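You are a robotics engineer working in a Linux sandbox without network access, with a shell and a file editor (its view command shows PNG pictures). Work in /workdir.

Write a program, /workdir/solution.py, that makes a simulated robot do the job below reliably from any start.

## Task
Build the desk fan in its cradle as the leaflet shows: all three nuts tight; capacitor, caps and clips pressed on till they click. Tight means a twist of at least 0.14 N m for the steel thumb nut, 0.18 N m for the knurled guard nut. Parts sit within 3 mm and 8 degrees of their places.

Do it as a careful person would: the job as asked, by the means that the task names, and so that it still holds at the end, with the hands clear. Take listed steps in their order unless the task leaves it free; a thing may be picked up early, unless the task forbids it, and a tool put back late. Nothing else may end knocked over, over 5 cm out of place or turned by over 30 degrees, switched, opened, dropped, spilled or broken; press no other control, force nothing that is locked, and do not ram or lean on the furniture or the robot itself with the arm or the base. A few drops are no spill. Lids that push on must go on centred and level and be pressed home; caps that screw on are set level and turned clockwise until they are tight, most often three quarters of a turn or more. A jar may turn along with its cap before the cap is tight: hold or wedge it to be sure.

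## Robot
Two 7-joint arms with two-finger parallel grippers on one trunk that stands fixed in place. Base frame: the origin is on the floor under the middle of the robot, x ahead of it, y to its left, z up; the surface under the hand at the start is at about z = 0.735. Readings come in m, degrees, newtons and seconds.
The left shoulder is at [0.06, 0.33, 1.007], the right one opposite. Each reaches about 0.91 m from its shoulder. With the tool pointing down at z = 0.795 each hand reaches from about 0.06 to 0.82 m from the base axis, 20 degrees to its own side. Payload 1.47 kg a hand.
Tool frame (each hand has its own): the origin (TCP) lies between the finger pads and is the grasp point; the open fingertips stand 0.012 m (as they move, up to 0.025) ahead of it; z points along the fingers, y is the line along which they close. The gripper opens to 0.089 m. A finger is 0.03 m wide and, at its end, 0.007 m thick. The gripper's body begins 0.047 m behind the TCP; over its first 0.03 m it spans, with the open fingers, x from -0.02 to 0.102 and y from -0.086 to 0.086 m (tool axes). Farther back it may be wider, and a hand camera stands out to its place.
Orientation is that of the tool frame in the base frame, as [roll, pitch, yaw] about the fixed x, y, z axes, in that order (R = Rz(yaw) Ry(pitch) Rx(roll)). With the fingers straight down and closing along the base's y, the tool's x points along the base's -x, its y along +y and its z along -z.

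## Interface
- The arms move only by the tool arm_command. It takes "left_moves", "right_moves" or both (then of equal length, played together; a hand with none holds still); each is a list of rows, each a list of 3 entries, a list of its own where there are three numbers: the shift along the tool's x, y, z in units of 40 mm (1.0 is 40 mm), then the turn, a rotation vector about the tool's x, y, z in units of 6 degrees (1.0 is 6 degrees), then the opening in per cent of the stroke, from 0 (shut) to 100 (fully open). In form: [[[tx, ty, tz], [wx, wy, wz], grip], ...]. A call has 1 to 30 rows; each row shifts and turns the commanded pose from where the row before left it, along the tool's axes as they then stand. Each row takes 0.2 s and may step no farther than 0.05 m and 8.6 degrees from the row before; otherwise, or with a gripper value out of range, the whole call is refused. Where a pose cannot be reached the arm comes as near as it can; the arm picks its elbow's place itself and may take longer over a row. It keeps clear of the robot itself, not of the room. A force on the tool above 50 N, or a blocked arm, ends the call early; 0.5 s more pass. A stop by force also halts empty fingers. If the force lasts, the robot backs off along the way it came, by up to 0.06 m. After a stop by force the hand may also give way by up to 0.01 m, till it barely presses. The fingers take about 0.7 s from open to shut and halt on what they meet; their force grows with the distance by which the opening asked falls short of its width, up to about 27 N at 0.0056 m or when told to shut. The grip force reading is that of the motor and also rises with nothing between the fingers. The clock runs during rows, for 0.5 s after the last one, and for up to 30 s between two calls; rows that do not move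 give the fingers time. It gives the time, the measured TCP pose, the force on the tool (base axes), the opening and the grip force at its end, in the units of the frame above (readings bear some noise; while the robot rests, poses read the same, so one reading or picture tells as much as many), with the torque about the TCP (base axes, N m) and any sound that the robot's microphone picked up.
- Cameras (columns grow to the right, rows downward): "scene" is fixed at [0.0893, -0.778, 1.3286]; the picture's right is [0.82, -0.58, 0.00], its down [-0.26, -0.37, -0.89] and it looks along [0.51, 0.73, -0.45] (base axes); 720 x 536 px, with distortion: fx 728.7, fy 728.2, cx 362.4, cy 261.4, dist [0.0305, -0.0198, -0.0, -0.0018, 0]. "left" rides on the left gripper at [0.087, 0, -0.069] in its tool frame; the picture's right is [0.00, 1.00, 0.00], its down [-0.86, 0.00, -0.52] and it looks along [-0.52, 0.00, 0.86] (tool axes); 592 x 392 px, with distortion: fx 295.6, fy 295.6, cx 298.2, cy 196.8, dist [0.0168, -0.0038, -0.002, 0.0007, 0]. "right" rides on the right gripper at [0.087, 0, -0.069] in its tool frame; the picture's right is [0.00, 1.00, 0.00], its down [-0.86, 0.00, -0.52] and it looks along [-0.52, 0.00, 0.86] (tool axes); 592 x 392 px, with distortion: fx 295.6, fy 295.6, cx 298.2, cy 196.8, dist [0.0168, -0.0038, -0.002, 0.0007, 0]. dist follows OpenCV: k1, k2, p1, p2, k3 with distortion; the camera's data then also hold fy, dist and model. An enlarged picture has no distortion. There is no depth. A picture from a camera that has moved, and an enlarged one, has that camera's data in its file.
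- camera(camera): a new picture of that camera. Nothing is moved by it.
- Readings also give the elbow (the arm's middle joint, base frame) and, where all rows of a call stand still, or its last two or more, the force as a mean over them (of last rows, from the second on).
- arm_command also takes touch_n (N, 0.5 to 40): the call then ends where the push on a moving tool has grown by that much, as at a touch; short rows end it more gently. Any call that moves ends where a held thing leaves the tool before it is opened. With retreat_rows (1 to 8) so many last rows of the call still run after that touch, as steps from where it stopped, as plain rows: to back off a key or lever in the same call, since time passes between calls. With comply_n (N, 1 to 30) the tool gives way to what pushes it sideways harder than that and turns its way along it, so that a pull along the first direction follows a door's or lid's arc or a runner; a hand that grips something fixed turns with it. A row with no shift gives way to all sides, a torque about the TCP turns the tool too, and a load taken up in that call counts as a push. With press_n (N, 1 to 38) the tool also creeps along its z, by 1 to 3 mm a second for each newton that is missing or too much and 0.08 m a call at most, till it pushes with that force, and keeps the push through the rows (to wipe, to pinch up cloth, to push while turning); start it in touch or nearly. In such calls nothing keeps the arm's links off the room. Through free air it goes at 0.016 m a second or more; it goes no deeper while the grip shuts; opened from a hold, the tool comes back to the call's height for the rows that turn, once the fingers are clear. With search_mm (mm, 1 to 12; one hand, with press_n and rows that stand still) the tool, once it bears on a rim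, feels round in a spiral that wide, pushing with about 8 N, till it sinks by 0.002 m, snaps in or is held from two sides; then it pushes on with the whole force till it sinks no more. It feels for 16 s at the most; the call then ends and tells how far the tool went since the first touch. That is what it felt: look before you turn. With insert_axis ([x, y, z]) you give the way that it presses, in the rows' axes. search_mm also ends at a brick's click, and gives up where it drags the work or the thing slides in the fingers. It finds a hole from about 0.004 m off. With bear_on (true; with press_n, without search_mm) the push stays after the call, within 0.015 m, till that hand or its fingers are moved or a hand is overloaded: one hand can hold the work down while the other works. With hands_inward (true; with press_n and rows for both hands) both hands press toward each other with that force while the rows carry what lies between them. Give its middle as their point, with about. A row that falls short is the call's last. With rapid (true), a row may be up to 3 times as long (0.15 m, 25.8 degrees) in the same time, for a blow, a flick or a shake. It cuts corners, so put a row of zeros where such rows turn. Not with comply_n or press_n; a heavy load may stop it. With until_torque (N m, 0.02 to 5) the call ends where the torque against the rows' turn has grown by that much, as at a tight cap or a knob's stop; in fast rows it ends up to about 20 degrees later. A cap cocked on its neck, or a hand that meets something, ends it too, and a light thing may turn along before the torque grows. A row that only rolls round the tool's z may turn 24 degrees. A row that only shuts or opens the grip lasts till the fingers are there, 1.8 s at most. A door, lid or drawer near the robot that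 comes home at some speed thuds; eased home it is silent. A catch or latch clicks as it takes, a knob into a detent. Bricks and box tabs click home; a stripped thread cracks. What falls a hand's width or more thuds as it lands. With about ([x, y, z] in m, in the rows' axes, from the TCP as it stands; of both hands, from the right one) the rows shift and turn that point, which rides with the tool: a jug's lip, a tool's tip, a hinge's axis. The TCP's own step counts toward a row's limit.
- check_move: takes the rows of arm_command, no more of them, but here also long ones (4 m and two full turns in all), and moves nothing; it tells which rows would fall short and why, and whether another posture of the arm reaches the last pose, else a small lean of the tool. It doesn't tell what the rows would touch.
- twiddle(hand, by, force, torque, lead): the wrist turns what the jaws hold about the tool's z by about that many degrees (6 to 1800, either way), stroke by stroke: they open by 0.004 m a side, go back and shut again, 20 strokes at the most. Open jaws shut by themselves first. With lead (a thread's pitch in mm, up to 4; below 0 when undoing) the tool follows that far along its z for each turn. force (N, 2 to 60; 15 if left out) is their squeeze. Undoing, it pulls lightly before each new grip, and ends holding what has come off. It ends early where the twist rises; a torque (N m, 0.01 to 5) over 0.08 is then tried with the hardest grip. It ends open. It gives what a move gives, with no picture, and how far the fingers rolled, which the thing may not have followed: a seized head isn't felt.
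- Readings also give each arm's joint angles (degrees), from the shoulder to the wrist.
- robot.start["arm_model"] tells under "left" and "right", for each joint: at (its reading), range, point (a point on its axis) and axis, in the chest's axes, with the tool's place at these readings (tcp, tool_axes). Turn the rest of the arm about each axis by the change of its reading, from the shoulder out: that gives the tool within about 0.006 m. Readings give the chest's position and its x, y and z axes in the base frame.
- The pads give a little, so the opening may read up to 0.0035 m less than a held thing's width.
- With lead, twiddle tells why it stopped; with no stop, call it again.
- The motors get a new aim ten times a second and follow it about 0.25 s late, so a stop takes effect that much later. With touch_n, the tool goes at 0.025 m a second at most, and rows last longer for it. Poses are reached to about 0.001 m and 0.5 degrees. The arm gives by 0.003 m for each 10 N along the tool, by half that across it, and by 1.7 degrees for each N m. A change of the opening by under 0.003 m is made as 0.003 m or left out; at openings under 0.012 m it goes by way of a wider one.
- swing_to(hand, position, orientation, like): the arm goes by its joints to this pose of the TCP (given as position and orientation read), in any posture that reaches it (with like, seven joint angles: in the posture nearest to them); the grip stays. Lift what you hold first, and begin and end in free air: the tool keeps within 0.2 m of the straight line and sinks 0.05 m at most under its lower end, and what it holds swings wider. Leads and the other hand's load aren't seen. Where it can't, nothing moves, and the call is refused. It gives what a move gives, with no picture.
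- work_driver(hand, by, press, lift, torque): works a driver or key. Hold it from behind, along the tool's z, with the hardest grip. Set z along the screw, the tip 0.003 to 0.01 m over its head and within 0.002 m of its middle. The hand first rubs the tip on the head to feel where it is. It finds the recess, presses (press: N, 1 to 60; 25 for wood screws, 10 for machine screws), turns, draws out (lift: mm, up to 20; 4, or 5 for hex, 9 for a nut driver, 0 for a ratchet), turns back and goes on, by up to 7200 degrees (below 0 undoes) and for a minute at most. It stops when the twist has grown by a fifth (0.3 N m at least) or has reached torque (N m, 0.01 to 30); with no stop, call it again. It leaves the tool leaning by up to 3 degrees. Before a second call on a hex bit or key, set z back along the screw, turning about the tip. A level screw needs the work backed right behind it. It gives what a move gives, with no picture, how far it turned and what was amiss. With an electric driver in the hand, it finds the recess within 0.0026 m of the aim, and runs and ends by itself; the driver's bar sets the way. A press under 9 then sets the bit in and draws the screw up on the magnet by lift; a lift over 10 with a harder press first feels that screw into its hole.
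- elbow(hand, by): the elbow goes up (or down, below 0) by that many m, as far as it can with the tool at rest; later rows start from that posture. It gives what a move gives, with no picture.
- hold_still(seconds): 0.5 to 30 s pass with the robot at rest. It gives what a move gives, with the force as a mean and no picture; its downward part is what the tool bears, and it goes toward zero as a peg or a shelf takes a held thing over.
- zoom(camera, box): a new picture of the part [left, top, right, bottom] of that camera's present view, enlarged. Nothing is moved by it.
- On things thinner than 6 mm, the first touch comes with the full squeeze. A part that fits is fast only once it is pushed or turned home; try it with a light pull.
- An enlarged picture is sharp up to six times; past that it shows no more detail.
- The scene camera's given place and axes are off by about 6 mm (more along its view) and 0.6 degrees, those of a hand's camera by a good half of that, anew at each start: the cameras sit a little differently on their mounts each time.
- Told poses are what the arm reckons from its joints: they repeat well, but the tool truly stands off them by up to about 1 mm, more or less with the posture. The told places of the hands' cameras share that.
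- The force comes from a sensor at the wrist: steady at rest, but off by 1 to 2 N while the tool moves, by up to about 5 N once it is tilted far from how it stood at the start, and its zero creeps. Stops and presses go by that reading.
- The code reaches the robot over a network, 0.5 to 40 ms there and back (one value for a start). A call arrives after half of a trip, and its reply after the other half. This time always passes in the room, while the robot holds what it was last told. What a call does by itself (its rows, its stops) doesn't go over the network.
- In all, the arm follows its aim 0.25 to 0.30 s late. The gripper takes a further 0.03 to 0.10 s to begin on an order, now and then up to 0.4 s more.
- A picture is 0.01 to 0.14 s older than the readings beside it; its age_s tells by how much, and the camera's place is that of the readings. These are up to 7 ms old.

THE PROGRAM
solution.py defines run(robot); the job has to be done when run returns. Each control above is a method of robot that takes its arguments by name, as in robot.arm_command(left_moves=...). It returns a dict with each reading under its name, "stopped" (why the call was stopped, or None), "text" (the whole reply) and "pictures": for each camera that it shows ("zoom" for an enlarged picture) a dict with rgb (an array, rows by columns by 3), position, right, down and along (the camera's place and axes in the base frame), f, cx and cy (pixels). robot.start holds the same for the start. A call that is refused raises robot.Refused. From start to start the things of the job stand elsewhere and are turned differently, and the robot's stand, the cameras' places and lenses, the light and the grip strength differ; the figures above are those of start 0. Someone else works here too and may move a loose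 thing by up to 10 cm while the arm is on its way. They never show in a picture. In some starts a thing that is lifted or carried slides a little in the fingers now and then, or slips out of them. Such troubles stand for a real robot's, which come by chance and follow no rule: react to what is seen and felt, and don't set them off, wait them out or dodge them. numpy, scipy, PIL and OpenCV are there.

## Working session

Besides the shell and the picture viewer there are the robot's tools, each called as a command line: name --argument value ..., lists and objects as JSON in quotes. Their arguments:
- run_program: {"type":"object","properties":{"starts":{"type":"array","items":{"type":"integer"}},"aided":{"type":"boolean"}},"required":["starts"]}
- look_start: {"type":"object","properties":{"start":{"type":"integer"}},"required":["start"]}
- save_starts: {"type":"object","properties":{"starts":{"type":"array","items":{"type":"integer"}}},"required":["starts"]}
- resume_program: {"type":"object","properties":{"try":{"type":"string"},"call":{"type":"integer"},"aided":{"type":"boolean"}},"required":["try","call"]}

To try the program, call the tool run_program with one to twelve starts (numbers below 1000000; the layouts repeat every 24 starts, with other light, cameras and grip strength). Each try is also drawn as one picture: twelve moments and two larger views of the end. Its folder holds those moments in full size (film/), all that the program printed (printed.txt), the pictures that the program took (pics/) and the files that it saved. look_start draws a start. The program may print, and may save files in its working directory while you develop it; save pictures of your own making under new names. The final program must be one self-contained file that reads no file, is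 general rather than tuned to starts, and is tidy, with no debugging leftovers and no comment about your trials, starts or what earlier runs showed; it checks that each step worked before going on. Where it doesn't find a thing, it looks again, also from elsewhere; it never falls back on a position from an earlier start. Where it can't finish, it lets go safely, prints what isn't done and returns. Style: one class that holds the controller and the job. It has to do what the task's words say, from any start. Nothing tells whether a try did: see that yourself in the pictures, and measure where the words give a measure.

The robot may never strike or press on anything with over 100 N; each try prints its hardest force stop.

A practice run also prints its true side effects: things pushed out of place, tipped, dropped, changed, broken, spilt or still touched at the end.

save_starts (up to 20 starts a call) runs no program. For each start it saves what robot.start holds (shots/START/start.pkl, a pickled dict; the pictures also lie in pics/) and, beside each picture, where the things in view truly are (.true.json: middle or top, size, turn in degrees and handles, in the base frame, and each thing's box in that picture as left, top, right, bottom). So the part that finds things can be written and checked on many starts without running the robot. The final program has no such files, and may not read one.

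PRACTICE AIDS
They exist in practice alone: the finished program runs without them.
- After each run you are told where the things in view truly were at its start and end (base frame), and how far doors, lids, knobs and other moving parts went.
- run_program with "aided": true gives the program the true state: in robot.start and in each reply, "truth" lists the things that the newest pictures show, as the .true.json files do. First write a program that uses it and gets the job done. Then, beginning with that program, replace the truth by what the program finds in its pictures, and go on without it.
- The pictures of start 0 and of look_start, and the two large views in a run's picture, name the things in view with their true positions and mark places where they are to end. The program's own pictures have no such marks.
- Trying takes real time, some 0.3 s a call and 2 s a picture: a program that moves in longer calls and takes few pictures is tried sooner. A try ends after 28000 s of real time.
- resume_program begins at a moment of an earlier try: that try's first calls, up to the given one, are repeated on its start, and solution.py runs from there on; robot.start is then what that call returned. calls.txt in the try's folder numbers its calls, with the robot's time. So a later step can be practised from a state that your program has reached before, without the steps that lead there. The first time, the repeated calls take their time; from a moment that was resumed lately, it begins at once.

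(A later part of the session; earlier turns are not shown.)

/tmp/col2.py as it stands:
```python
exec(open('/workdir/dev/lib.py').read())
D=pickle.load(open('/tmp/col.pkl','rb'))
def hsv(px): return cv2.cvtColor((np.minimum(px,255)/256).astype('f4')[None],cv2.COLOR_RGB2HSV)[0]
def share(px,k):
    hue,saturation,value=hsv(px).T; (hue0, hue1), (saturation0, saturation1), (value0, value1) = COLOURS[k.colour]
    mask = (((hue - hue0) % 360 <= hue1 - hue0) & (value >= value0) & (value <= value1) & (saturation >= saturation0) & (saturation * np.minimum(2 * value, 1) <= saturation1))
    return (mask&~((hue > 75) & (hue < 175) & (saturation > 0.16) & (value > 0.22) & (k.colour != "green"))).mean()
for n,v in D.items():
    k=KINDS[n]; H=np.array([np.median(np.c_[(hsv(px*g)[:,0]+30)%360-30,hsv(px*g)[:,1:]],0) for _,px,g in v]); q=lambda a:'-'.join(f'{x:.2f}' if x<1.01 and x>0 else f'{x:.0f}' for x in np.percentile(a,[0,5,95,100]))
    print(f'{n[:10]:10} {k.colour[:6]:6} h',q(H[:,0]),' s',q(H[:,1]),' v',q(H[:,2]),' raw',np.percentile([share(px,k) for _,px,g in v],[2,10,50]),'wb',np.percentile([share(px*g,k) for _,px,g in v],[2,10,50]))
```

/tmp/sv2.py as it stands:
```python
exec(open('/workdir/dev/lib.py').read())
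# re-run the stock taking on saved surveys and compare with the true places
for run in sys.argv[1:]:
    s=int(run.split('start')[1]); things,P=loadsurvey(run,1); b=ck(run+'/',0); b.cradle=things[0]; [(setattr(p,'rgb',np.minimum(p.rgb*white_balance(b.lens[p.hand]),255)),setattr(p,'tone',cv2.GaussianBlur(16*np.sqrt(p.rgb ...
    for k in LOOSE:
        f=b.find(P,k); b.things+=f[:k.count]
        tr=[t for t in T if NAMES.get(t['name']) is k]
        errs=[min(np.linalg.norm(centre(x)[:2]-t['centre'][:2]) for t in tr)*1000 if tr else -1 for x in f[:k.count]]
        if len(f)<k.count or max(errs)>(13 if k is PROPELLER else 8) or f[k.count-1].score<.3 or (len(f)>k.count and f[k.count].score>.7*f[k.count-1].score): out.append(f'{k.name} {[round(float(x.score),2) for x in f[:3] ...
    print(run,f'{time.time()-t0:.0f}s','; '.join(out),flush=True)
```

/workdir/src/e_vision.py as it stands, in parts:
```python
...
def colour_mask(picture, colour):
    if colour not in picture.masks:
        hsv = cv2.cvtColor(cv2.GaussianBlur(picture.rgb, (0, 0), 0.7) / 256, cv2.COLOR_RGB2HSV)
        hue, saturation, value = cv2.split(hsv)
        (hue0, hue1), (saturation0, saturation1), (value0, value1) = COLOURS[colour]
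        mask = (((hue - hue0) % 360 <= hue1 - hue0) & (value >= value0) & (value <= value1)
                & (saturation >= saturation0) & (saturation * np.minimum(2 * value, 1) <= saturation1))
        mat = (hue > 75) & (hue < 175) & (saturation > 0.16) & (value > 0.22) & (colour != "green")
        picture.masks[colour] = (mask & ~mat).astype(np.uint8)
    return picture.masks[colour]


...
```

```bash
cd /workdir; export OMP_NUM_THREADS=1; sed -i 's/mat = (hue > 75) & (hue < 175) & (saturation > 0.16) & (value > 0.22)/mat = (hue > 80) \& (hue < 165) \& (saturation > 0.085) \& (value > 0.22)/' src/e_vision.py; grep -n "mat =" src/e_vision.py; sed -i 's/(hue > 75) & (hue < 175) & (saturation > 0.16)/(hue > 80) \& (hue < 165) \& (saturation > 0.085)/' /tmp/col2.py; cat dev/lib.py | head -30; python3 /tmp/col2.py; (python3 /tmp/sv2.py 022_start11 022_start3 022_start5 022_start12 021_start1 & python3 /tmp/sv2.py 023_start34 023_start35 023_start27 023_start36 021_start4; wait)
```

```text
131:        mat = (hue > 80) & (hue < 165) & (saturation > 0.085) & (value > 0.22) & (colour != "green")
import glob,pickle,json,sys,time
open('/tmp/all.py','w').write(_src:=''.join(open(f).read() for f in sorted(glob.glob('/workdir/src/*.py')))); exec(compile(_src,'/tmp/all.py','exec'))
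np.set_printoptions(precision=2,suppress=True,linewidth=170)
NAMES={'bronze bush':BUSH,'oil wick ring':RING,'motor stator':STATOR,'motor rotor':ROTOR,'thrust collar':COLLAR,'spacer sleeve':SLEEVE,'motor end bell':BELL,'rear fan guard':REAR_GUARD,'fan propeller':PROPELLER,'front fan guard':FRONT_GUARD,'steel thumb nut':NUT,'motor capacitor':CAPACITOR,'knurled guard nut':GUARD_NUT,'spinner cap':SPINNER}
def truth(s):
    T={}
    for f in glob.glob(f'/workdir/shots/{s%24}/pics/*.true.json'):
        for t in json.load(open(f))['things']: T[(t['name'],tuple(t['centre']))]=t
    return list(T.values())
def survey(s): return [develop(p,p['hand'],p['tool'],STROKE) for p in pickle.load(open(f'/workdir/runs/008_start{s}/survey.pkl','rb'))]
def draw(p,items,name,k=1):
    im=cv2.resize(p.rgb[:,:,::-1].astype('u1'),None,fx=k,fy=k,interpolation=cv2.INTER_CUBIC)
    for shape,pose in items:
        for u in outline(p,shape,pose)[1]: cv2.circle(im,tuple(int(((a+.5)*k-.5)*16) for a in u),12,(255,0,255),-1,cv2.LINE_AA,4)
    cv2.imwrite(name,im)
def old(f):
    d=pickle.load(open(f[:-4]+'.pkl','rb')); d['rgb']=cv2.imread(f)[:,:,::-1]; h=f[-6]
    p=develop(d,h,frame(*d['tool']),d['width']); c={'l':[0.02,-1.13,-3.76,.24,.18,.17],'r':[-4.0,1.68,-2.71,-.37,.06,.14]}[h]
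    p.pose=p.told@frame(np.array(c[:3])*MM,turn(c[3:])); return p
def olds(*pats): return [old(f) for p in pats for f in sorted(glob.glob(f'/workdir/runs/006_start1/{p}.png'))]
def climb(P,build,x,steps=(2,1,.5,.25),fix=()):
    """coordinate search on edge support; build(x)->(shape,pose)"""
    def sc(x,s):
        sh,T=build(Record(**x)); w=[]
        for p in P:
            _,u,n=outline(p,sh,T)
            if len(u)>3: w.append(nearest_edges(p,u,n,max(1,s*0.6*scale(p,T[:3,3])))[1])
        return np.concatenate(w).mean()
    for s in steps:
        b=sc(x,s)
propeller  blue   h 196-199-211-212  s 0.27-0.31-0.61-0.64  v 0.62-0.73-1.00-1.00  raw [0.76 1.   1.  ] wb [0.76 1.   1.  ]
guard nut  white  h 36-44-198-300  s 0.00-0.00-0.10-0.13  v 0.81-0.85-1.00-1.00  raw [1. 1. 1.] wb [1. 1. 1.]
bronze bus bronze h 30-32-50-63  s 0.19-0.31-0.72-0.75  v 0.25-0.33-0.88-0.91  raw [0.59 0.97 1.  ] wb [0.33 0.94 1.  ]
stator     orange h 22-22-30-32  s 0.31-0.43-0.82-0.83  v 0.50-0.56-0.91-0.94  raw [0.8 1.  1. ] wb [0.6 1.  1. ]
thrust col red    h 2-2-4-6  s 0.59-0.59-0.69-0.73  v 0.32-0.53-0.90-0.93  raw [0.81 1.   1.  ] wb [0.91 1.   1.  ]
thumb nut  steel  h 0.21-48-223-315  s 0.00-0.01-0.12-0.14  v 0.48-0.56-1.00-1.00  raw [1. 1. 1.] wb [1. 1. 1.]
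spacer sle black  h 22-33-211-251  s 0.01-0.02-0.14-0.36  v 0.08-0.11-0.43-0.50  raw [0.86 0.93 1.  ] wb [0.87 0.96 1.  ]
rear guard white  h 27-37-300-300  s 0.00-0.00-0.06-0.08  v 0.85-0.87-1.00-1.00  raw [1. 1. 1.] wb [1. 1. 1.]
cradle     steel  h 43-51-221-300  s 0.00-0.01-0.09-0.12  v 0.57-0.64-1.00-1.00  raw [0.98 1.   1.  ] wb [1. 1. 1.]
oil wick r yellow h 49-50-55-62  s 0.56-0.60-0.69-0.69  v 0.70-0.74-0.98-1.00  raw [0.96 1.   1.  ] wb [0.95 1.   1.  ]
spinner ca orange h 21-22-29-30  s 0.33-0.37-0.75-0.78  v 0.68-0.77-0.99-1.00  raw [0.94 1.   1.  ] wb [1. 1. 1.]
guard clip green  h 124-126-133-134  s 0.32-0.34-0.51-0.52  v 0.43-0.53-0.76-0.83  raw [1. 1. 1.] wb [1. 1. 1.]
wooden sta wood   h 33-33-36-36  s 0.33-0.33-0.42-0.45  v 0.63-0.71-0.90-0.94  raw [1. 1. 1.] wb [1. 1. 1.]
badge cap  blue   h 200-201-208-210  s 0.30-0.33-0.62-0.63  v 0.68-0.70-0.98-1.00  raw [0.86 0.92 1.  ] wb [0.88 0.95 1.  ]
rotor      grey   h 51-55-186-211  s 0.02-0.03-0.13-0.15  v 0.32-0.36-0.91-1.00  raw [0.46 0.83 1.  ] wb [0.62 0.81 1.  ]
capacitor  black  h 29-33-242-276  s 0.01-0.01-0.06-0.07  v 0.21-0.26-0.49-0.55  raw [0.92 1.   1.  ] wb [0.96 1.   1.  ]
end bell   steel  h 42-44-219-221  s 0.00-0.01-0.10-0.11  v 0.53-0.59-1.00-1.00  raw [0.92 0.92 1.  ] wb [0.92 0.92 1.  ]
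front guar white  h 47-48-149-190  s 0.01-0.01-0.09-0.10  v 0.68-0.73-0.95-0.99  raw [0.88 0.96 1.  ] wb [0.88 0.92 1.  ]
cradle [0.56] 023_start34 37s 
cradle [0.59, 0.23] 022_start11 41s capacitor [0.47, 0.43, 0.29] e[2.]
cradle [0.54] 022_start3 36s spinner cap [0.37, 0.33] e[5.]
cradle [0.58, 0.23, 0.22] 023_start35 42s 
cradle [0.52] 023_start27 39s rotor [0.28, 0.17] e[4.]
cradle [0.57, 0.16] 022_start5 43s 
cradle [0.54, 0.21] 022_start12 24s rotor [0.29] e[1.]
cradle [0.51] 023_start36 24s 
cradle [0.54, 0.23] 021_start4 36s 
cradle [0.56, 0.23] 021_start1 37s 
```

```bash
cd /workdir; dev/mk
```

```text
(no output)
```

run_program --starts '[38,39,41,42]'

```text
start 38: the program ran to its end; ended at 1241 s after 648 calls; force stops 0; side effects: none; picture: runs/026_start38/film.png
truly, at the start (base frame, m): bronze bush middle [0.473, 0.11, 0.741], turned 34.0 degrees; oil wick ring middle [0.349, 0.056, 0.739], turned -56.0 degrees; motor stator middle [0.445, -0.053, 0.753], turned 5.0 degrees; motor rotor middle [0.657, 0.071, 0.795], turned -10.0 degrees; thrust collar middle [0.67, 0.013, 0.74], turned -93.0 degrees; spacer sleeve middle [0.772, -0.009, 0.741], turned 44.0 degrees; spacer sleeve middle [0.445, -0.363, 0.741], turned -76.0 degrees; motor end bell middle [0.419, -0.244, 0.754], turned -75.0 degrees; rear fan guard middle [0.71, 0.248, 0.757], turned -90.0 degrees; fan propeller middle [0.515, 0.292, 0.744], turned -46.0 degrees; front fan guard middle [0.649, -0.282, 0.754], turned -16.0 degrees; steel thumb nut middle [0.48, -0.387, 0.741], turned -100.0 degrees; steel thumb nut middle [0.308, -0.066, 0.741], turned 138.0 degrees; motor capacitor middle [0.528, 0.136, 0.743], turned -32.0 degrees; knurled guard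 nut middle [0.742, 0.052, 0.74], turned 159.0 degrees; spinner cap middle [0.61, -0.106, 0.742], turned 61.0 degrees
truly, at the end (base frame, m): bronze bush middle [0.59, -0.007, 0.762], turned 42.0 degrees; oil wick ring middle [0.59, -0.007, 0.76], turned -88.0 degrees; motor stator middle [0.59, -0.007, 0.785], turned 89.0 degrees; motor rotor middle [0.59, -0.007, 0.817], turned -10.0 degrees; thrust collar middle [0.591, -0.007, 0.8], turned -86.0 degrees; spacer sleeve middle [0.589, 0.041, 0.801], turned -107.0 degrees; motor end bell middle [0.59, -0.008, 0.826], turned -91.0 degrees; rear fan guard middle [0.591, -0.007, 0.853], turned -90.0 degrees; fan propeller middle [0.59, -0.017, 0.857], turned -89.0 degrees; front fan guard middle [0.591, -0.007, 0.88], turned 90.0 degrees; steel thumb nut middle [0.59, 0.041, 0.818], turned 124.0 degrees; motor capacitor middle [0.54, -0.007, 0.763], turned -90.0 degrees; knurled guard nut middle [0.59, -0.008, 0.839], turned -168.0 degrees; spinner cap middle [0.59, -0.007, 0.874], turned 61.0 degrees; rim clip middle [0.591, 0.089, 0.872], turned 67.0 degrees; rim clip middle [0.59, -0.103, 0.872], turned 137.0 degrees
Setback: the oil wick ring is not where it was.
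The fan is built.

start 39: the program ran to its end; ended at 1214 s after 637 calls; force stops 0; side effects: none; picture: runs/026_start39/film.png
truly, at the start (base frame, m): bronze bush middle [0.525, 0.079, 0.741], turned 110.0 degrees; oil wick ring middle [0.726, 0.142, 0.739], turned 109.0 degrees; motor stator middle [0.566, -0.023, 0.753], turned -37.0 degrees; motor rotor middle [0.765, -0.027, 0.795], turned -98.0 degrees; thrust collar middle [0.478, 0.202, 0.74], turned 144.0 degrees; spacer sleeve middle [0.532, 0.132, 0.741], turned 114.0 degrees; spacer sleeve middle [0.543, 0.244, 0.741], turned -121.0 degrees; motor end bell middle [0.365, -0.226, 0.754], turned 138.0 degrees; rear fan guard middle [0.76, 0.348, 0.757], turned -90.0 degrees; fan propeller middle [0.489, 0.359, 0.744], turned -78.0 degrees; front fan guard middle [0.777, -0.203, 0.754], turned -1.0 degrees; steel thumb nut middle [0.442, -0.102, 0.741], turned -78.0 degrees; steel thumb nut middle [0.501, -0.231, 0.741], turned -136.0 degrees; motor capacitor middle [0.679, -0.003, 0.743], turned -72.0 degrees; knurled guard nut middle [0.382, 0.098, 0.74], turned -134.0 degrees; spinner cap middle [0.613, 0.188, 0.742], turned 119.0 degrees
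truly, at the end (base frame, m): bronze bush middle [0.64, 0.093, 0.762], turned 106.0 degrees; oil wick ring middle [0.64, 0.093, 0.76], turned 82.0 degrees; motor stator middle [0.64, 0.093, 0.785], turned -90.0 degrees; thrust collar middle [0.64, 0.093, 0.8], turned 140.0 degrees; spacer sleeve middle [0.64, 0.044, 0.801], turned 96.0 degrees; spacer sleeve middle [0.64, 0.141, 0.801], turned 177.0 degrees; motor end bell middle [0.64, 0.092, 0.826], turned -90.0 degrees; rear fan guard middle [0.641, 0.093, 0.853], turned -90.0 degrees; fan propeller middle [0.64, 0.083, 0.857], turned -89.0 degrees; front fan guard middle [0.641, 0.093, 0.88], turned 90.0 degrees; steel thumb nut middle [0.64, 0.141, 0.818], turned -122.0 degrees; steel thumb nut middle [0.64, 0.045, 0.818], turned -117.0 degrees; motor capacitor middle [0.59, 0.093, 0.763], turned -89.0 degrees; knurled guard nut middle [0.64, 0.092, 0.839], turned -128.0 degrees; spinner cap middle [0.64, 0.093, 0.874], turned -165.0 degrees; rim clip middle [0.64, 0.189, 0.872], turned 174.0 degrees
Setback: the capacitor is not where it was.
The fan is built.

start 41: the program ran to its end; ended at 1163 s after 610 calls; force stops 0; side effects: none; picture: runs/026_start41/film.png
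truly, at the start (base frame, m): bronze bush middle [0.507, 0.133, 0.741], turned 138.0 degrees; oil wick ring middle [0.372, 0.056, 0.739], turned 176.0 degrees; motor stator middle [0.509, -0.109, 0.753], turned -3.0 degrees; motor rotor middle [0.495, 0.019, 0.795], turned 168.0 degrees; thrust collar middle [0.401, 0.006, 0.74], turned -147.0 degrees; spacer sleeve middle [0.42, -0.198, 0.741], turned 92.0 degrees; spacer sleeve middle [0.372, -0.247, 0.741], turned -69.0 degrees; motor end bell middle [0.511, -0.282, 0.754], turned 139.0 degrees; rear fan guard middle [0.71, 0.298, 0.757], turned -90.0 degrees; fan propeller middle [0.413, 0.255, 0.744], turned -110.0 degrees; front fan guard middle [0.7, -0.229, 0.754], turned 0.0 degrees; steel thumb nut middle [0.28, -0.117, 0.741], turned -148.0 degrees; steel thumb nut middle [0.364, -0.056, 0.741], turned 166.0 degrees; motor capacitor middle [0.4, 0.375, 0.743], turned 131.0 degrees; knurled guard nut middle [0.66, -0.074, 0.74], turned -173.0 degrees; spinner cap middle [0.566, 0.269, 0.742], turned 51.0 degrees
truly, at the end (base frame, m): bronze bush middle [0.59, 0.043, 0.762], turned 137.0 degrees; oil wick ring middle [0.591, 0.043, 0.76], turned 177.0 degrees; motor stator middle [0.59, 0.043, 0.785], turned 89.0 degrees; motor rotor middle [0.589, 0.043, 0.817], turned 168.0 degrees; thrust collar middle [0.589, 0.043, 0.8], turned -139.0 degrees; motor end bell middle [0.59, 0.042, 0.826], turned 90.0 degrees; rear fan guard middle [0.59, 0.043, 0.853], turned -90.0 degrees; fan propeller middle [0.589, 0.033, 0.857], turned -90.0 degrees; front fan guard middle [0.591, 0.043, 0.88], turned 90.0 degrees; steel thumb nut middle [0.59, 0.091, 0.818], turned 122.0 degrees; motor capacitor middle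 [0.54, 0.043, 0.763], turned -90.0 degrees; knurled guard nut middle [0.59, 0.042, 0.839], turned -19.0 degrees; spinner cap middle [0.589, 0.043, 0.874], turned 21.0 degrees; rim clip middle [0.59, -0.053, 0.872], turned 67.0 degrees; rim clip middle [0.591, 0.139, 0.872], turned 155.0 degrees; guard cap middle [0.591, 0.043, 0.897], turned 166.0 degrees
The fan is built.

start 42: the program ran to its end; ended at 1225 s after 655 calls; force stops 0; side effects: none; picture: runs/026_start42/film.png
truly, at the start (base frame, m): bronze bush middle [0.506, 0.055, 0.741], turned 128.0 degrees; oil wick ring middle [0.707, -0.093, 0.739], turned -164.0 degrees; motor stator middle [0.398, -0.155, 0.753], turned 85.0 degrees; motor rotor middle [0.767, 0.105, 0.795], turned -81.0 degrees; thrust collar middle [0.376, -0.029, 0.74], turned 77.0 degrees; spacer sleeve middle [0.481, -0.083, 0.741], turned 98.0 degrees; spacer sleeve middle [0.584, 0.129, 0.741], turned -169.0 degrees; motor end bell middle [0.469, -0.289, 0.754], turned 11.0 degrees; rear fan guard middle [0.661, 0.262, 0.757], turned -88.0 degrees; fan propeller middle [0.421, 0.188, 0.744], turned -67.0 degrees; front fan guard middle [0.7, -0.279, 0.754], turned 0.0 degrees; steel thumb nut middle [0.663, -0.04, 0.741], turned -155.0 degrees; steel thumb nut middle [0.379, -0.377, 0.741], turned -129.0 degrees; motor capacitor middle [0.464, 0.008, 0.743], turned 167.0 degrees; knurled guard nut middle [0.59, -0.126, 0.74], turned -48.0 degrees; spinner cap middle [0.76, 0.026, 0.742], turned 18.0 degrees
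truly, at the end (base frame, m): bronze bush middle [0.59, -0.007, 0.762], turned 103.0 degrees; oil wick ring middle [0.59, -0.007, 0.76], turned -150.0 degrees; motor stator middle [0.59, -0.007, 0.785], turned 90.0 degrees; motor rotor middle [0.59, -0.007, 0.817], turned -66.0 degrees; thrust collar middle [0.589, -0.008, 0.8], turned 85.0 degrees; spacer sleeve middle [0.589, -0.055, 0.801], turned 128.0 degrees; spacer sleeve middle [0.59, 0.041, 0.801], turned 130.0 degrees; motor end bell middle [0.59, -0.007, 0.826], turned 90.0 degrees; rear fan guard middle [0.59, -0.007, 0.853], turned -90.0 degrees; fan propeller middle [0.59, -0.017, 0.857], turned -90.0 degrees; front fan guard middle [0.591, -0.007, 0.88], turned 91.0 degrees; steel thumb nut middle [0.59, 0.041, 0.818], turned -126.0 degrees; motor capacitor middle [0.54, -0.007, 0.763], turned -90.0 degrees; knurled guard nut middle [0.59, -0.007, 0.839], turned -43.0 degrees; spinner cap middle [0.59, -0.007, 0.874], turned -72.0 degrees; rim clip middle [0.591, -0.103, 0.872], turned 2.0 degrees
Setback: the badge cap is not between the fingers.
The fan is built.
```

```bash
cd /workdir; cat dev/ev; for s in 38 39 41 42; do dev/ev 026_start$s | cut -c1-200; done; ls runs/026_start42 | grep -v '^f[0-9]' | head -40; cat dev/tail.py
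```

```text
#!/bin/bash
# dev/ev run-dir : events only
grep -E "^STEP|^ take |DROP|hunt|RETRIEVE|HELPED|PRINT|SKIPPED|^END|Traceback|Error|plan_relay.*array|insert" /workdir/runs/$1/log.txt | sed -E "s/np.float64//g; s/array//g; s/  +/ /g; s/\[ /[/g; s/\. / /g; s/\.\]/]/g; s/'//g; s/, open.*//; s/PRINT Setback: the/!/; s/ plan_relay [0-9]*s/ relay/" | uniq | cut -c1-${W:-130}
STEP 0 bronze bush clock 175.90 real 239
 relay capacitor (([390., 160]), 0)
 take capacitor [527.7 136.6 742.1] (left, 7.4, -48, -4, 1.5
 relay spinner cap (([430., 40]), 0)
 take spinner cap [608.6 -106.2 741.4] (right, 1.9, 0, 0, 3.0
 take bronze bush [473.4 111.9 740 ] (left, 4.9, 0, 0, 7.3
 insert 26s height 22.32
STEP 1 oil wick ring clock 286.00 real 362
 take oil wick ring [348.8 56.2 738 ] (left, 4.0, 0, 0, 1.5
! oil wick ring is not where it was.
 hunt1 oil wick ring 5 6s 0.64 [31 200 5] s0; 0.23 [1 -0 26] s4; 0.08 [150 172 4] s0
 hunt2 oil wick ring 5 3s 0.61 [31 200 5] s0
 RETRIEVE oil wick ring (([31., 200., 5]), 0, 0.61) TRUE {}
 take oil wick ring [389.6 24.9 739 ] (left, 4.0, 0, 0, 1.5
 insert 34s height 21.08
STEP 2 stator clock 379.30 real 475
 take stator [444.7 -51.8 752.4] (right, 1.2, 0, 0, 11.0
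 insert 17s height 32.20
STEP 3 rotor clock 417.80 real 520
 take rotor [655.4 71.9 794 ] (left, 0.8, 0, 0, 66.0
 insert 19s height 20.87
STEP 4 thrust collar clock 452.30 real 562
 take thrust collar [670.4 12.6 739 ] (left, 3.9, 0, 0, 1.5
 insert 18s height 69.82
STEP 5 spacer sleeve clock 477.40 real 598
 take spacer sleeve [771.8 -9.2 740.1] (left, 7.5, 24, -4, 2.0
 insert 35s height 60.13
STEP 6 spacer sleeve clock 513.00 real 646
 take spacer sleeve [442.3 -362.4 740 ] (right, 3.0, 0, 0, 2.0
 insert 30s height 59.89
STEP 7 end bell clock 551.80 real 693
 take end bell [419.1 -243.2 754.1] (right, 1.2, 0, 0, 27.5
 insert 22s height 71.87
STEP 8 thumb nut clock 578.30 real 727
 take thumb nut [306.5 -65.2 740.1] (right, 1.4, 0, 0, 2.0
 insert 20s height 80.47
STEP 9 thumb nut clock 729.80 real 949
 take thumb nut [479.8 -387.3 740 ] (right, 1.2, 0, 0, 2.0
 insert 17s height 82.13
STEP 10 capacitor clock 858.00 real 1189
 take capacitor [387.6 158.7 747.1] (left, 3.1, 12, 0, 10.0
 insert 20s height 19.96
STEP 11 rear guard clock 900.10 real 1241
 take rear guard [710.3 248.2 758.4] (left, 1.8, 0, 0, 21.0
 insert 21s height 93.57
STEP 12 guard nut clock 929.40 real 1282
 take guard nut [741.7 51.6 739.6] (left, 6.0, -12, 0, 2.0
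 insert 46s height 105.06
STEP 13 propeller clock 1012.70 real 1476
 take propeller [508.4 299.9 743.4] (left, 2.4, 0, 0, 12.8
 insert 20s height 112.89
STEP 14 spinner cap clock 1037.70 real 1512
 take spinner cap [430.4 40.6 741.5] (left, 1.3, 0, 0, 3.0
 insert 16s height 133.18
STEP 15 front guard clock 1060.90 real 1555
 take front guard [647.6 -282.3 754 ] (right, 2.0, 0, 0, 29.500000000000004
 insert 22s height 125.92
STEP 16 guard clip clock 1122.60 real 1630
 take guard clip [517.9 92.4 742 ] (left, 5.9, 12, 4, 4.0
 insert 14s height 130.10
STEP 17 guard clip clock 1160.10 real 1685
 take guard clip [493.2 -120.4 742 ] (right, 4.4, -12, 0, 4.0
 insert 19s height 130.60
STEP 18 badge cap clock 1196.30 real 1740
 take badge cap [698.4 -90.5 741 ] (right, 3.7, 12, 0, 2.5
 insert 26s height 156.19
PRINT The fan is built.
END clock 1241.10 real 1813
STEP 0 bronze bush clock 155.70 real 224
 relay capacitor (([430., 13]), 90)
 take capacitor [680.1 -3.3 742.9] (right, 11.2, -72, 0, -15.000000000000002
! capacitor is not where it was.
 hunt1 capacitor 5 24s 0.58 [-149 -38 7] s90; 0.28 [-143 -182 55] s27; 0.26 [-115 75 34] s93
 hunt2 capacitor 5 10s 0.52 [-148 -38 7] s90
 RETRIEVE capacitor (([-148., -38., 7]), 90, 0.52) TRUE {}
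 relay capacitor (([430., 0]), 0)
 take capacitor [678.8 -54.1 742.2] (left, 8.4, -48, -4, 1.5
 relay spinner cap (([390., 200]), 0)
 take spinner cap [614.4 189 742.2] (left, 1.5, 0, 0, 3.0
 relay badge cap (([530., -140]), 0)
 take badge cap [798.2 134.5 741.9] (left, 5.0, -12, 0, 2.5
 take bronze bush [525.5 78.6 740.9] (left, 4.6, 0, 0, 7.3
 insert 44s height 23.66
STEP 1 oil wick ring clock 383.90 real 515
 take oil wick ring [725.9 143.8 738.8] (left, 4.5, 0, 0, 1.5
 insert 24s height 21.77
STEP 2 stator clock 410.40 real 550
 take stator [566.3 -21.9 753 ] (left, 1.1, 0, 0, 11.0
 insert 16s height 32.76
STEP 3 rotor clock 431.90 real 578
 take rotor [766.4 -25.7 794.7] (left, 3.2, -24, 0, 66.0
 insert 19s height 21.36
STEP 4 thrust collar clock 454.90 real 609
 take thrust collar [478.4 203.9 739.8] (left, 3.4, -12, 0, 1.5
 insert 17s height 70.74
STEP 5 spacer sleeve clock 478.30 real 638
 take spacer sleeve [543.5 245.1 740.8] (left, 2.8, 0, 0, 2.0
 insert 20s height 60.02
STEP 6 spacer sleeve clock 501.40 real 669
 take spacer sleeve [532.3 132 740.9] (left, 2.8, 0, 0, 2.0
 insert 22s height 60.55
STEP 7 end bell clock 524.70 real 702
 take end bell [366.8 -226.5 754.8] (left, 3.8, 0, -8, 27.5
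 insert 23s height 72.21
STEP 8 thumb nut clock 555.00 real 739
 take thumb nut [442.5 -101.5 740.9] (left, 1.8, 0, 0, 2.0
 insert 20s height 81.13
STEP 9 thumb nut clock 678.20 real 909
 take thumb nut [501.9 -230.4 740.8] (right, 2.5, 0, 0, 2.0
 insert 20s height 80.85
STEP 10 capacitor clock 805.90 real 1138
 take capacitor [429.5 -1.1 747.9] (right, 3.2, 12, 0, 10.0
 insert 21s height 20.02
STEP 11 rear guard clock 842.60 real 1185
 take rear guard [760 349.2 758.6] (left, 1.9, 0, 0, 21.0
 insert 21s height 94.27
STEP 12 guard nut clock 877.50 real 1231
 take guard nut [382.5 99.3 740.4] (left, 1.4, 0, 0, 2.0
 insert 45s height 105.46
STEP 13 propeller clock 962.50 real 1422
 take propeller [486.9 370.2 744 ] (left, 2.4, 0, 0, 12.8
 insert 48s height 113.10
STEP 14 spinner cap clock 997.00 real 1484
 take spinner cap [390.9 198.9 742.4] (left, 1.3, 0, 0, 3.0
 insert 16s height 133.20
STEP 15 front guard clock 1023.50 real 1522
 take front guard [778.7 -202.6 754.7] (right, 5.6, -12, 0, 29.500000000000004
 insert 21s height 125.48
STEP 16 guard clip clock 1087.10 real 1603
 take guard clip [785.4 211.6 742.8] (left, 4.6, -12, 0, 4.0
 insert 17s height 130.95
STEP 17 guard clip clock 1127.00 real 1660
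 take guard clip [726 -75.9 742.8] (right, 4.3, -12, 0, 4.0
 insert 20s height 130.46
STEP 18 badge cap clock 1166.80 real 1725
 take badge cap [529.3 -140.2 742.2] (left, 2.3, 0, 0, 2.5
 insert 22s height 156.57
PRINT The fan is built.
END clock 1213.70 real 1793
STEP 0 bronze bush clock 168.80 real 228
 relay capacitor (([530., 200]), 0)
 take capacitor [400.1 375.5 741.7] (left, 9.8, -60, -4, 1.5
 relay badge cap (([430., 120]), 0)
 take badge cap [666.1 97.5 740.8] (left, 1.4, 0, 0, 2.5
 take bronze bush [507.7 133.3 739.8] (left, 4.6, 0, 0, 7.3
 insert 20s height 22.33
STEP 1 oil wick ring clock 256.80 real 333
 take oil wick ring [371 56.6 737.7] (left, 4.0, 0, 0, 1.5
 insert 16s height 21.38
STEP 2 stator clock 278.80 real 360
 take stator [508.8 -109.1 751.8] (right, 1.4, 0, 0, 11.0
 insert 18s height 32.35
STEP 3 rotor clock 314.20 real 403
 take rotor [495 19.5 793.9] (left, 0.8, 0, 0, 66.0
 insert 19s height 21.78
STEP 4 thrust collar clock 350.80 real 447
 take thrust collar [400.4 6.7 738.8] (left, 3.4, -12, 0, 1.5
 insert 17s height 69.97
STEP 5 spacer sleeve clock 377.10 real 477
 take spacer sleeve [419.8 -198 739.9] (left, 3.7, 0, 0, 2.0
 insert 26s height 60.21
STEP 6 spacer sleeve clock 403.60 real 516
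 take spacer sleeve [371.9 -247.5 739.9] (right, 3.1, 0, 0, 2.0
 insert 28s height 59.87
STEP 7 end bell clock 441.20 real 564
 take end bell [510.4 -282.5 753.8] (right, 1.6, 0, 0, 27.5
 insert 21s height 71.74
STEP 8 thumb nut clock 468.90 real 600
 take thumb nut [364 -55.5 739.8] (left, 1.8, 0, 0, 2.0
 insert 35s height 79.46
STEP 9 thumb nut clock 619.10 real 811
 take thumb nut [279.1 -117 739.8] (right, 1.5, 0, 0, 2.0
 insert 28s height 80.30
STEP 10 capacitor clock 757.70 real 1026
 take capacitor [530.4 199.9 746.7] (left, 3.3, 12, 0, 10.0
 insert 23s height 16.43
STEP 11 rear guard clock 799.50 real 1080
 take rear guard [709.8 298.5 758.2] (left, 1.7, 0, 0, 21.0
 insert 21s height 93.85
STEP 12 guard nut clock 827.00 real 1119
 take guard nut [660 -74.2 739.4] (right, 4.2, 12, 0, 2.0
 insert 23s height 105.25
STEP 13 propeller clock 916.80 real 1293
 take propeller [416.1 264.1 743.3] (left, 2.7, 0, 0, 12.8
 insert 21s height 112.81
STEP 14 spinner cap clock 952.20 real 1341
 take spinner cap [566.7 270.3 741.2] (left, 1.3, 0, 0, 3.0
 insert 18s height 133.06
STEP 15 front guard clock 979.40 real 1389
 take front guard [700 -228.7 753.9] (right, 2.3, 0, 0, 29.500000000000004
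 insert 21s height 126.22
STEP 16 guard clip clock 1042.30 real 1470
 take guard clip [489.8 80.6 741.8] (left, 7.1, 24, -4, 4.0
 insert 32s height 130.67
STEP 17 guard clip clock 1093.80 real 1557
 take guard clip [484.6 -53.1 741.8] (left, 4.6, 0, 8, 4.0
 insert 18s height 129.99
STEP 18 badge cap clock 1125.40 real 1616
 take badge cap [430.6 120 741.1] (left, 1.4, 0, 0, 2.5
 insert 20s height 156.30
PRINT The fan is built.
END clock 1163.30 real 1671
STEP 0 bronze bush clock 172.10 real 245
 relay capacitor (([370., 60]), 0)
 take capacitor [462.8 7.7 742.2] (left, 7.9, -48, -4, 1.5
 relay guard nut (([510., -180]), 0)
 take guard nut [589.7 -125.9 739.9] (right, 1.7, 0, 0, 2.0
 relay badge cap (([370., 320]), 0)
 take badge cap [687.5 24.2 741.3] (left, 2.4, 0, 0, 2.5
! badge cap is not between the fingers.
 hunt1 badge cap 5 9s 0.56 [93 -125 8] s0; 0.31 [97 -209 100] s82; 0.22 [85 -222 19] s90
 hunt2 badge cap 5 5s 0.59 [94 -125 9] s0
 RETRIEVE badge cap (([94., -125., 9]), 0, 0.59) TRUE {}
 take bronze bush [505.3 54.5 740.3] (left, 4.9, 0, 0, 7.3
 insert 16s height 22.28
STEP 1 oil wick ring clock 359.50 real 439
 take oil wick ring [707.1 -92.6 738.3] (right, 4.7, 0, 0, 1.5
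 insert 18s height 21.18
STEP 2 stator clock 396.10 real 478
 take stator [397.6 -154.6 752.6] (right, 0.7, 0, 0, 11.0
 insert 18s height 32.17
STEP 3 rotor clock 421.90 real 511
 take rotor [766.8 105.2 794.3] (left, 2.7, -12, 0, 66.0
 insert 21s height 21.60
STEP 4 thrust collar clock 460.30 real 560
 take thrust collar [374.2 -29.4 739.3] (left, 3.5, -12, 0, 1.5
 insert 17s height 71.00
STEP 5 spacer sleeve clock 486.50 real 589
 take spacer sleeve [583.5 128.9 740.3] (left, 2.8, 0, 0, 2.0
 insert 22s height 59.92
STEP 6 spacer sleeve clock 509.20 real 622
 take spacer sleeve [481.1 -84.9 740.3] (right, 3.0, 0, 0, 2.0
 insert 28s height 59.67
STEP 7 end bell clock 548.50 real 670
 take end bell [468.5 -288.5 754 ] (right, 1.3, 0, 0, 27.5
 insert 23s height 71.83
STEP 8 thumb nut clock 575.70 real 706
 take thumb nut [661.8 -39.6 740.3] (right, 1.5, 0, 0, 2.0
 insert 15s height 81.33
STEP 9 thumb nut clock 692.40 real 862
 take thumb nut [379.2 -376.6 740.3] (right, 1.2, 0, 0, 2.0
 insert 15s height 83.75
STEP 10 capacitor clock 806.80 real 1038
 take capacitor [369.8 60.2 747.2] (left, 3.1, 12, 0, 10.0
 insert 35s height 16.59
STEP 11 rear guard clock 856.60 real 1103
 take rear guard [660.1 262.5 758.2] (left, 1.6, 0, 0, 21.0
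 insert 20s height 94.57
STEP 12 guard nut clock 884.50 real 1143
 take guard nut [509.3 -180.3 740.2] (right, 1.7, 0, 0, 2.0
 insert 29s height 104.42
STEP 13 propeller clock 970.20 real 1316
 take propeller [416.6 197.1 743.6] (left, 2.7, 0, 0, 12.8
 insert 22s height 113.14
STEP 14 spinner cap clock 1005.70 real 1367
 take spinner cap [758.7 27.8 741.6] (left, 5.1, 12, 0, 3.0
 insert 20s height 133.01
STEP 15 front guard clock 1038.40 real 1420
 take front guard [700.4 -278 753.9] (right, 2.0, 0, 0, 29.500000000000004
 insert 21s height 125.65
STEP 16 guard clip clock 1099.70 real 1496
 take guard clip [764.9 -16.7 742.2] (left, 8.5, -24, 4, 4.0
 insert 20s height 130.42
STEP 17 guard clip clock 1140.50 real 1561
 take guard clip [679.5 -144.9 742.2] (right, 3.9, 0, -8, 4.0
 insert 17s height 130.15
STEP 18 badge cap clock 1178.50 real 1621
 take badge cap [714.7 87.2 742.9] (left, 2.6, 0, 0, 2.5
 insert 19s height 155.97
PRINT The fan is built.
END clock 1225.30 real 1679
calls.txt
ck_0.pkl
ck_1.pkl
ck_10.pkl
ck_11.pkl
ck_12.pkl
ck_13.pkl
ck_14.pkl
ck_15.pkl
ck_16.pkl
ck_17.pkl
ck_18.pkl
ck_19.pkl
ck_2.pkl
ck_3.pkl
ck_4.pkl
ck_5.pkl
ck_6.pkl
ck_7.pkl
ck_8.pkl
ck_9.pkl
film
film.png
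hunt1.pkl
hunt2.pkl
log.txt
pics
printed.txt
solution.py
survey1.pkl


# ======== dev tail
import pickle, json, os, time, traceback
cv2.setNumThreads(1)
np.set_printoptions(precision=1, suppress=True, linewidth=200)
_log = open('log.txt', 'w', buffering=1)
def L(*a): _log.write(' '.join(f'{x:.2f}' if isinstance(x, float) else str(x) for x in a) + '\n')
_K = {k.name: k for k in LOOSE + [CRADLE]}
class Spy:
    def __init__(s, r, n=0): s.r, s.n, s.start, s.Refused = r, n, r.start, r.Refused
    def __getattr__(s, name):
        def call(**kw):
            s.n += 1
            out = getattr(s.r, name)(**kw)
            if out.get('truth') and name == 'zoom': _T.append(out['truth'])
            if name not in ('zoom', 'camera', 'check_move'):
                h = kw.get('hand') or ('left' if 'left_moves' in kw else 'right')
                opt = {k: v for k, v in kw.items() if k not in ('left_moves', 'right_moves', 'like', 'position', 'orientation', 'hand', 'insert_axis')}
                extra = {k: v for k, v in out.items() if k not in ('text', 'pictures', 'truth', 'clock', 'stopped', 'chest position', 'chest axes', 'stops so far') and not k.startswith(('left', 'right', 'stopped'))}
                L(f'    #{s.n}', name[:5], h[0], len(kw.get(h + '_moves', [])), opt or '', 't', out['clock'], np.array(out[h + '_position']) * 1000, 'F', out[h + '_contact_force'], 'T', out[h + '_ft_torque'][2], 'az', round(out[h + '_orientation'][2]), 'j3', round(out[h + '_joint angles'][2]), 'w', round(out[h + '_width'] * 1000, 1), out[h + '_gripper_force'], (out['stopped'] or '').replace('it sank and bears again, or is held from two sides', 'SANK').replace('the force on the tool changed by as much as was asked', 'TOUCH').split('; the commanded')[0], extra or '')
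                if name == 'twiddle': L('      ', ' | '.join(x for x in out['text'].split('\n') if not x.startswith(('left_', 'right_', 'chest', 'clock'))))
            elif out.get('heard'): L('HEARD in zoom', out['heard'])
            return out
        return call
class P(pickle.Pickler):
    def persistent_id(s, o): return o.name if isinstance(o, Record) and hasattr(o, 'spot') else None
class U(pickle.Unpickler):
    def persistent_load(s, n): return _K[n]
def checkpoint(b, name):
    for t in b.things: t.__dict__.pop('picture', None)
    d = {k: v for k, v in b.__dict__.items() if k != 'robot'}; d['n'] = b.robot.n
    P(open(f'ck_{name}.pkl', 'wb')).dump(d); L(f'== checkpoint {name} call {b.robot.n}')
_fit, _count, _B = fit, [0], [None]
def fit(pictures, shape, pose, freedom, reach=3.0, others=(), **kw):
    out, sup = _fit(pictures, shape, pose, freedom, reach, others, **kw)
    if traceback.extract_stack()[-2].name not in ('likeness', 'hunt', '_ret', '<listcomp>', '<genexpr>') and (reach != 5 or sup > 0.45):
        ax = kw.get('axes', np.eye(3)); kind = next((k for k in _K.values() if k.shape is shape), None); _count[0] += 1
        pv = apply(inverse(pose), kw['pivot']) if kw.get('pivot') is not None else shape.middle
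        rel = apply(inverse(_B[0].cradle.pose), out[:3, 3]) * 1000
        L(f'  fit{_count[0]}', traceback.extract_stack()[-2].name.replace('refit', traceback.extract_stack()[-3].name), kind and kind.name, 'sup', float(sup), 'col', float(colour_share(pictures, kind, out, others)) if kind else '', 'd', (apply(out, pv) - apply(pose, pv)) @ ax * 1000, rotation_vector(out @ inverse(pose)) @ ax, 'at', rel, 'slant', float(slant(out)))
        p = pictures[-1]; im = p.rgb[:, :, ::-1].astype('u1').copy()
        for u in outline(p, shape, out, others)[1]: cv2.circle(im, tuple(int(a * 16) for a in u), 14, (255, 0, 255), -1, cv2.LINE_AA, 4)
        cv2.imwrite(f'f{_count[0]:03d}.jpg', im)
        P(open(f'f{_count[0]:03d}.pkl', 'wb')).dump(dict(pic={k: (v.astype('u1') if k == 'rgb' else v) for k, v in p.__dict__.items() if k not in ('tone', 'slopes', 'masks')}, kind=kind, pose=pose, out=out, others=[Record(kind=o.kind, pose=o.pose) for o in others], cradle=_B[0].cradle.pose))
    return out, sup
def _wrap(name, show):
    f = getattr(FanBuilder, name)
    def g(self, *a, **k):
        t0 = time.time(); out = f(self, *a, **k); L(' ', name, f'{time.time() - t0:.0f}s', *show(self, a, out)); return out
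    setattr(FanBuilder, name, g)
_wrap('insert', lambda b, a, o: ['height', b.height(a[1].hand) * 1000])
_wrap('plan_relay', lambda b, a, o: [a[1].kind.name, o and (o.goal[:2, 3] * 1000, round(slant(o.goal)))])
_wrap('calibrate', lambda b, a, o: [a[0], o[:3, 3] * 1000, float(bearing(o[:3, 0])), b.mount[a[0]][:3, 3] * 1000, rotation_vector(b.mount[a[0]]).round(2).tolist()])
_ns = [0]
def _stock(b, a, o):
    _ns[0] += 1
    P(open(f'survey{_ns[0]}.pkl', 'wb')).dump(dict(things=b.things, pics=[{k: (v.astype('u1') if k == 'rgb' else v) for k, v in p.__dict__.items() if k not in ('tone', 'slopes', 'masks')} for p in a[0]]))
    return ['; '.join(f'{t.kind.name} {t.score:.2f} {(centre(t)[:2] * 1000).round()} {slant(t.pose):.0f}' for t in b.things if not t.seated)]
_wrap('take_stock', _stock)
_T = []
def _dump(ps): return [{k: (v.astype('u1') if k == 'rgb' else v) for k, v in p.__dict__.items() if k not in ('tone', 'slopes', 'masks')} for p in ps]
_nh = [0]; _hunt = FanBuilder.hunt
def _h(self, pictures, kind, places):
    t0 = time.time(); out = _hunt(self, pictures, kind, places); _nh[0] += 1
    P(open(f'hunt{_nh[0]}.pkl', 'wb')).dump(dict(things=self.things, pics=_dump(pictures), kind=kind, places=places, out=out, truth=_truth(self, kind), lost=self.__dict__.get('_lost')))
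    L(f'  hunt{_nh[0]}', kind.name, len(pictures), f'{time.time() - t0:.0f}s', '; '.join(f'{t.score:.2f} {(apply(inverse(self.cradle.pose), centre(t)) * 1000).round()} s{slant(t.pose):.0f}' for t in out[:3]))
    return out
FanBuilder.hunt = _h
def _truth(b, kind):
    word = {'rear guard': 'rear', 'front guard': 'front', 'guard nut': 'guard nut', 'guard clip': 'clip', 'badge cap': 'badge', 'spinner cap': 'spinner'}.get(kind.name, kind.name.split()[-1])
    if kind is NUT: word = 'thumb nut'
    seen = {}
    for T in _T:
        for t in (T['things'] if isinstance(T, dict) else T):
            if word in t['name'] and all(np.linalg.norm(centre(o) - t['centre']) > 0.008 for o in b.things if o.kind is kind): seen = t
    return seen
_retrieve = FanBuilder.retrieve
def _ret(self, kind, pictures, *a):
    n = len(self.things); _retrieve(self, kind, pictures, *a)
    got = self.things.pop() if len(self.things) > n else None; t = _truth(self, kind)
    L('  RETRIEVE', kind.name, got and ((apply(inverse(self.cradle.pose), centre(got)) * 1000).round(), round(slant(got.pose)), round(float(got.score), 2)), 'TRUE', t and ((apply(inverse(self.cradle.pose), t['centre']) * 1000).round(), t.get('tilt'), t.get('yaw')))
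    tilt = t and t.get('tilt', 0)
    if t and _cfg.get('help') and (not got or np.linalg.norm(centre(got) - t['centre']) > 0.006 or min(abs(slant(got.pose) - tilt), abs(180 - slant(got.pose) - tilt) + 999 * (not reversible(kind))) > 15):
        c = np.array(t['centre']) + (self.table - 0.735) * UP; close = self.circle_round(c, max(kind.shape.radius + 0.012, 0.03)); others = self.others(Record(pose=frame(c)))
        R = [turn(tilt * heading(a)) @ turn(y * UP) for a in range(0, 360, 15)[:1 + 99 * (5 < tilt < 175)] for y in range(0, kind.period or 1, 10)]
        S = best_seeds(close, kind, [frame(c - r @ kind.shape.middle, r) for r in R], np.zeros((1, 3)), 1.5 * MM)[:6]
        pose, sup = max([fit(close, kind.shape, s, [2, 2, 2, 3, 3, 8], 3, others) for s in S], key=lambda r: r[1])
        _nh[0] += 1; got = loose(kind, pose, sup); self.read_label(close, got)
        P(open(f'hunt{_nh[0]}.pkl', 'wb')).dump(dict(things=self.things, pics=_dump(close), kind=kind, places=[c], out=[got], truth=t))
        L(f'  HELPED hunt{_nh[0]}', float(sup), round(slant(got.pose)))
    if got: self.things.append(got)
FanBuilder.retrieve = _ret
_recover = FanBuilder.recover
def _rec(self, step):
    _T.clear(); self._lost = self.errand and self.errand.pose; _recover(self, step)
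FanBuilder.recover = _rec
_play = FanBuilder.play; _rng = np.random.default_rng(); _drops = {}
def _pl(self, hand, rows, **options):
    load = self.load[hand]
    if load and _cfg.get('drop') and len(JOB) - len(self.steps_left()) >= _cfg.get('from', 0) and load.kind.name not in _cfg.get('spare', '') and not options and self.opening[hand] == 0 and all(np.ndim(r) for r in rows) and _drops.get(id(self.steps_left()[0]), 0) < _cfg.get('most', 1):
        near = [np.linalg.norm((r @ load.held - self.cradle.pose)[:2, 3]) < 0.04 + load.kind.shape.radius for r in rows]
        hits = [k for k in range(len(rows)) if _rng.random() < _cfg['drop'] * (1 + _cfg.get('near', 0) * near[k])]
        if hits:
            k = hits[0]; key = id(self.steps_left()[0]); _drops[key] = _drops.get(key, 0) + 1
            L('  DROP', load.kind.name, 'at', (apply(inverse(self.cradle.pose), (rows[k] @ load.held)[:3, 3]) * 1000).round(), 'row', k, 'of', len(rows))
            part, steps, before = rows[:k + 3], [], self.aim[hand]
            for j, row in enumerate(part + [part[-1]] * 2):
                st = inverse(before) @ row; before = row
                steps.append([(st[:3, 3] / 0.04).tolist(), (rotation_vector(st) / 6).tolist(), 100 * (load.width + 0.008) / STROKE if j >= k else 0.0])
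            while steps: self.note(self.robot.arm_command(**{hand + '_moves': steps[:30]})); steps = steps[30:]
            self.aim[hand] = before; self.load[hand] = None; _play(self, hand, [shifted(before, 0.01 * UP)]); load.pose = before @ load.held
            raise RuntimeError(f'the {load.kind.name} was dropped on purpose')
    return _play(self, hand, rows, **options)
FanBuilder.play = _pl
_print = print
def print(*a): L('PRINT', *a); _print(*a)
_take = FanBuilder.take
def _t(self, thing, o):
    L(' take', thing.kind.name, centre(thing) * 1000, (o.hand, round(float(o.cost), 1), o.way.tilt, o.way.offset, float(o.way.floor * 1000), 'open', round(o.opening * 1000), 'az', round(attitude(thing.pose @ o.grip)[1]), round(attitude(o.goal @ o.grip)[1])))
    return _take(self, thing, o)
FanBuilder.take = _t
_persist = FanBuilder.persist
def _p(self, step):
    i = next(k for k, s in enumerate(JOB) if s is step)
    if i < _cfg.get('first', 0) or i >= _cfg.get('last', 99): return
    if not _cfg.get('ck') and i == 0: checkpoint(self, 0)
    L('STEP', i, step.kind.name, 'clock', self.reading['clock'], 'real', round(time.time() - _t0))
    try: _persist(self, step)
    except RuntimeError as e:
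        if not _cfg.get('skip') or among(step.kind, STATOR, ROTOR, BELL): raise
        L('SKIPPED', e); self.empty_hand(); t = self.part_for(step, self.things)
        if t: self.things = [o for o in self.things if o is not t]
        self.things.append(Record(kind=step.kind, pose=self.cradle.pose @ step.seat, seated=True)); self.errand = None
    checkpoint(self, i + 1)
FanBuilder.persist = _p
def run(robot):
    global _cfg, _t0
    cfg = _cfg = _CFG; _t0 = time.time()
    if cfg.get('ck'):
        d = U(open(cfg['ck'], 'rb')).load(); b = FanBuilder.__new__(FanBuilder); n = d.pop('n'); b.secured = None; b.twist = 0.0; b.__dict__.update(d); b.robot = Spy(robot, n); b.tool = {}; b.note(robot.start if 'left_position' in robot.start else b.reading)
        b.get_bearings = lambda: b.__dict__.pop('get_bearings')
    else: b = FanBuilder(Spy(robot))
    _B[0] = b
    try:
        if cfg.get('extra'): exec(open(cfg['extra']).read(), dict(globals(), b=b))
        else: b.build()
    except Exception:
        L(traceback.format_exc()); _print(traceback.format_exc()[-300:])
    L('END clock', b.reading['clock'], 'real', round(time.time() - _t0))
```

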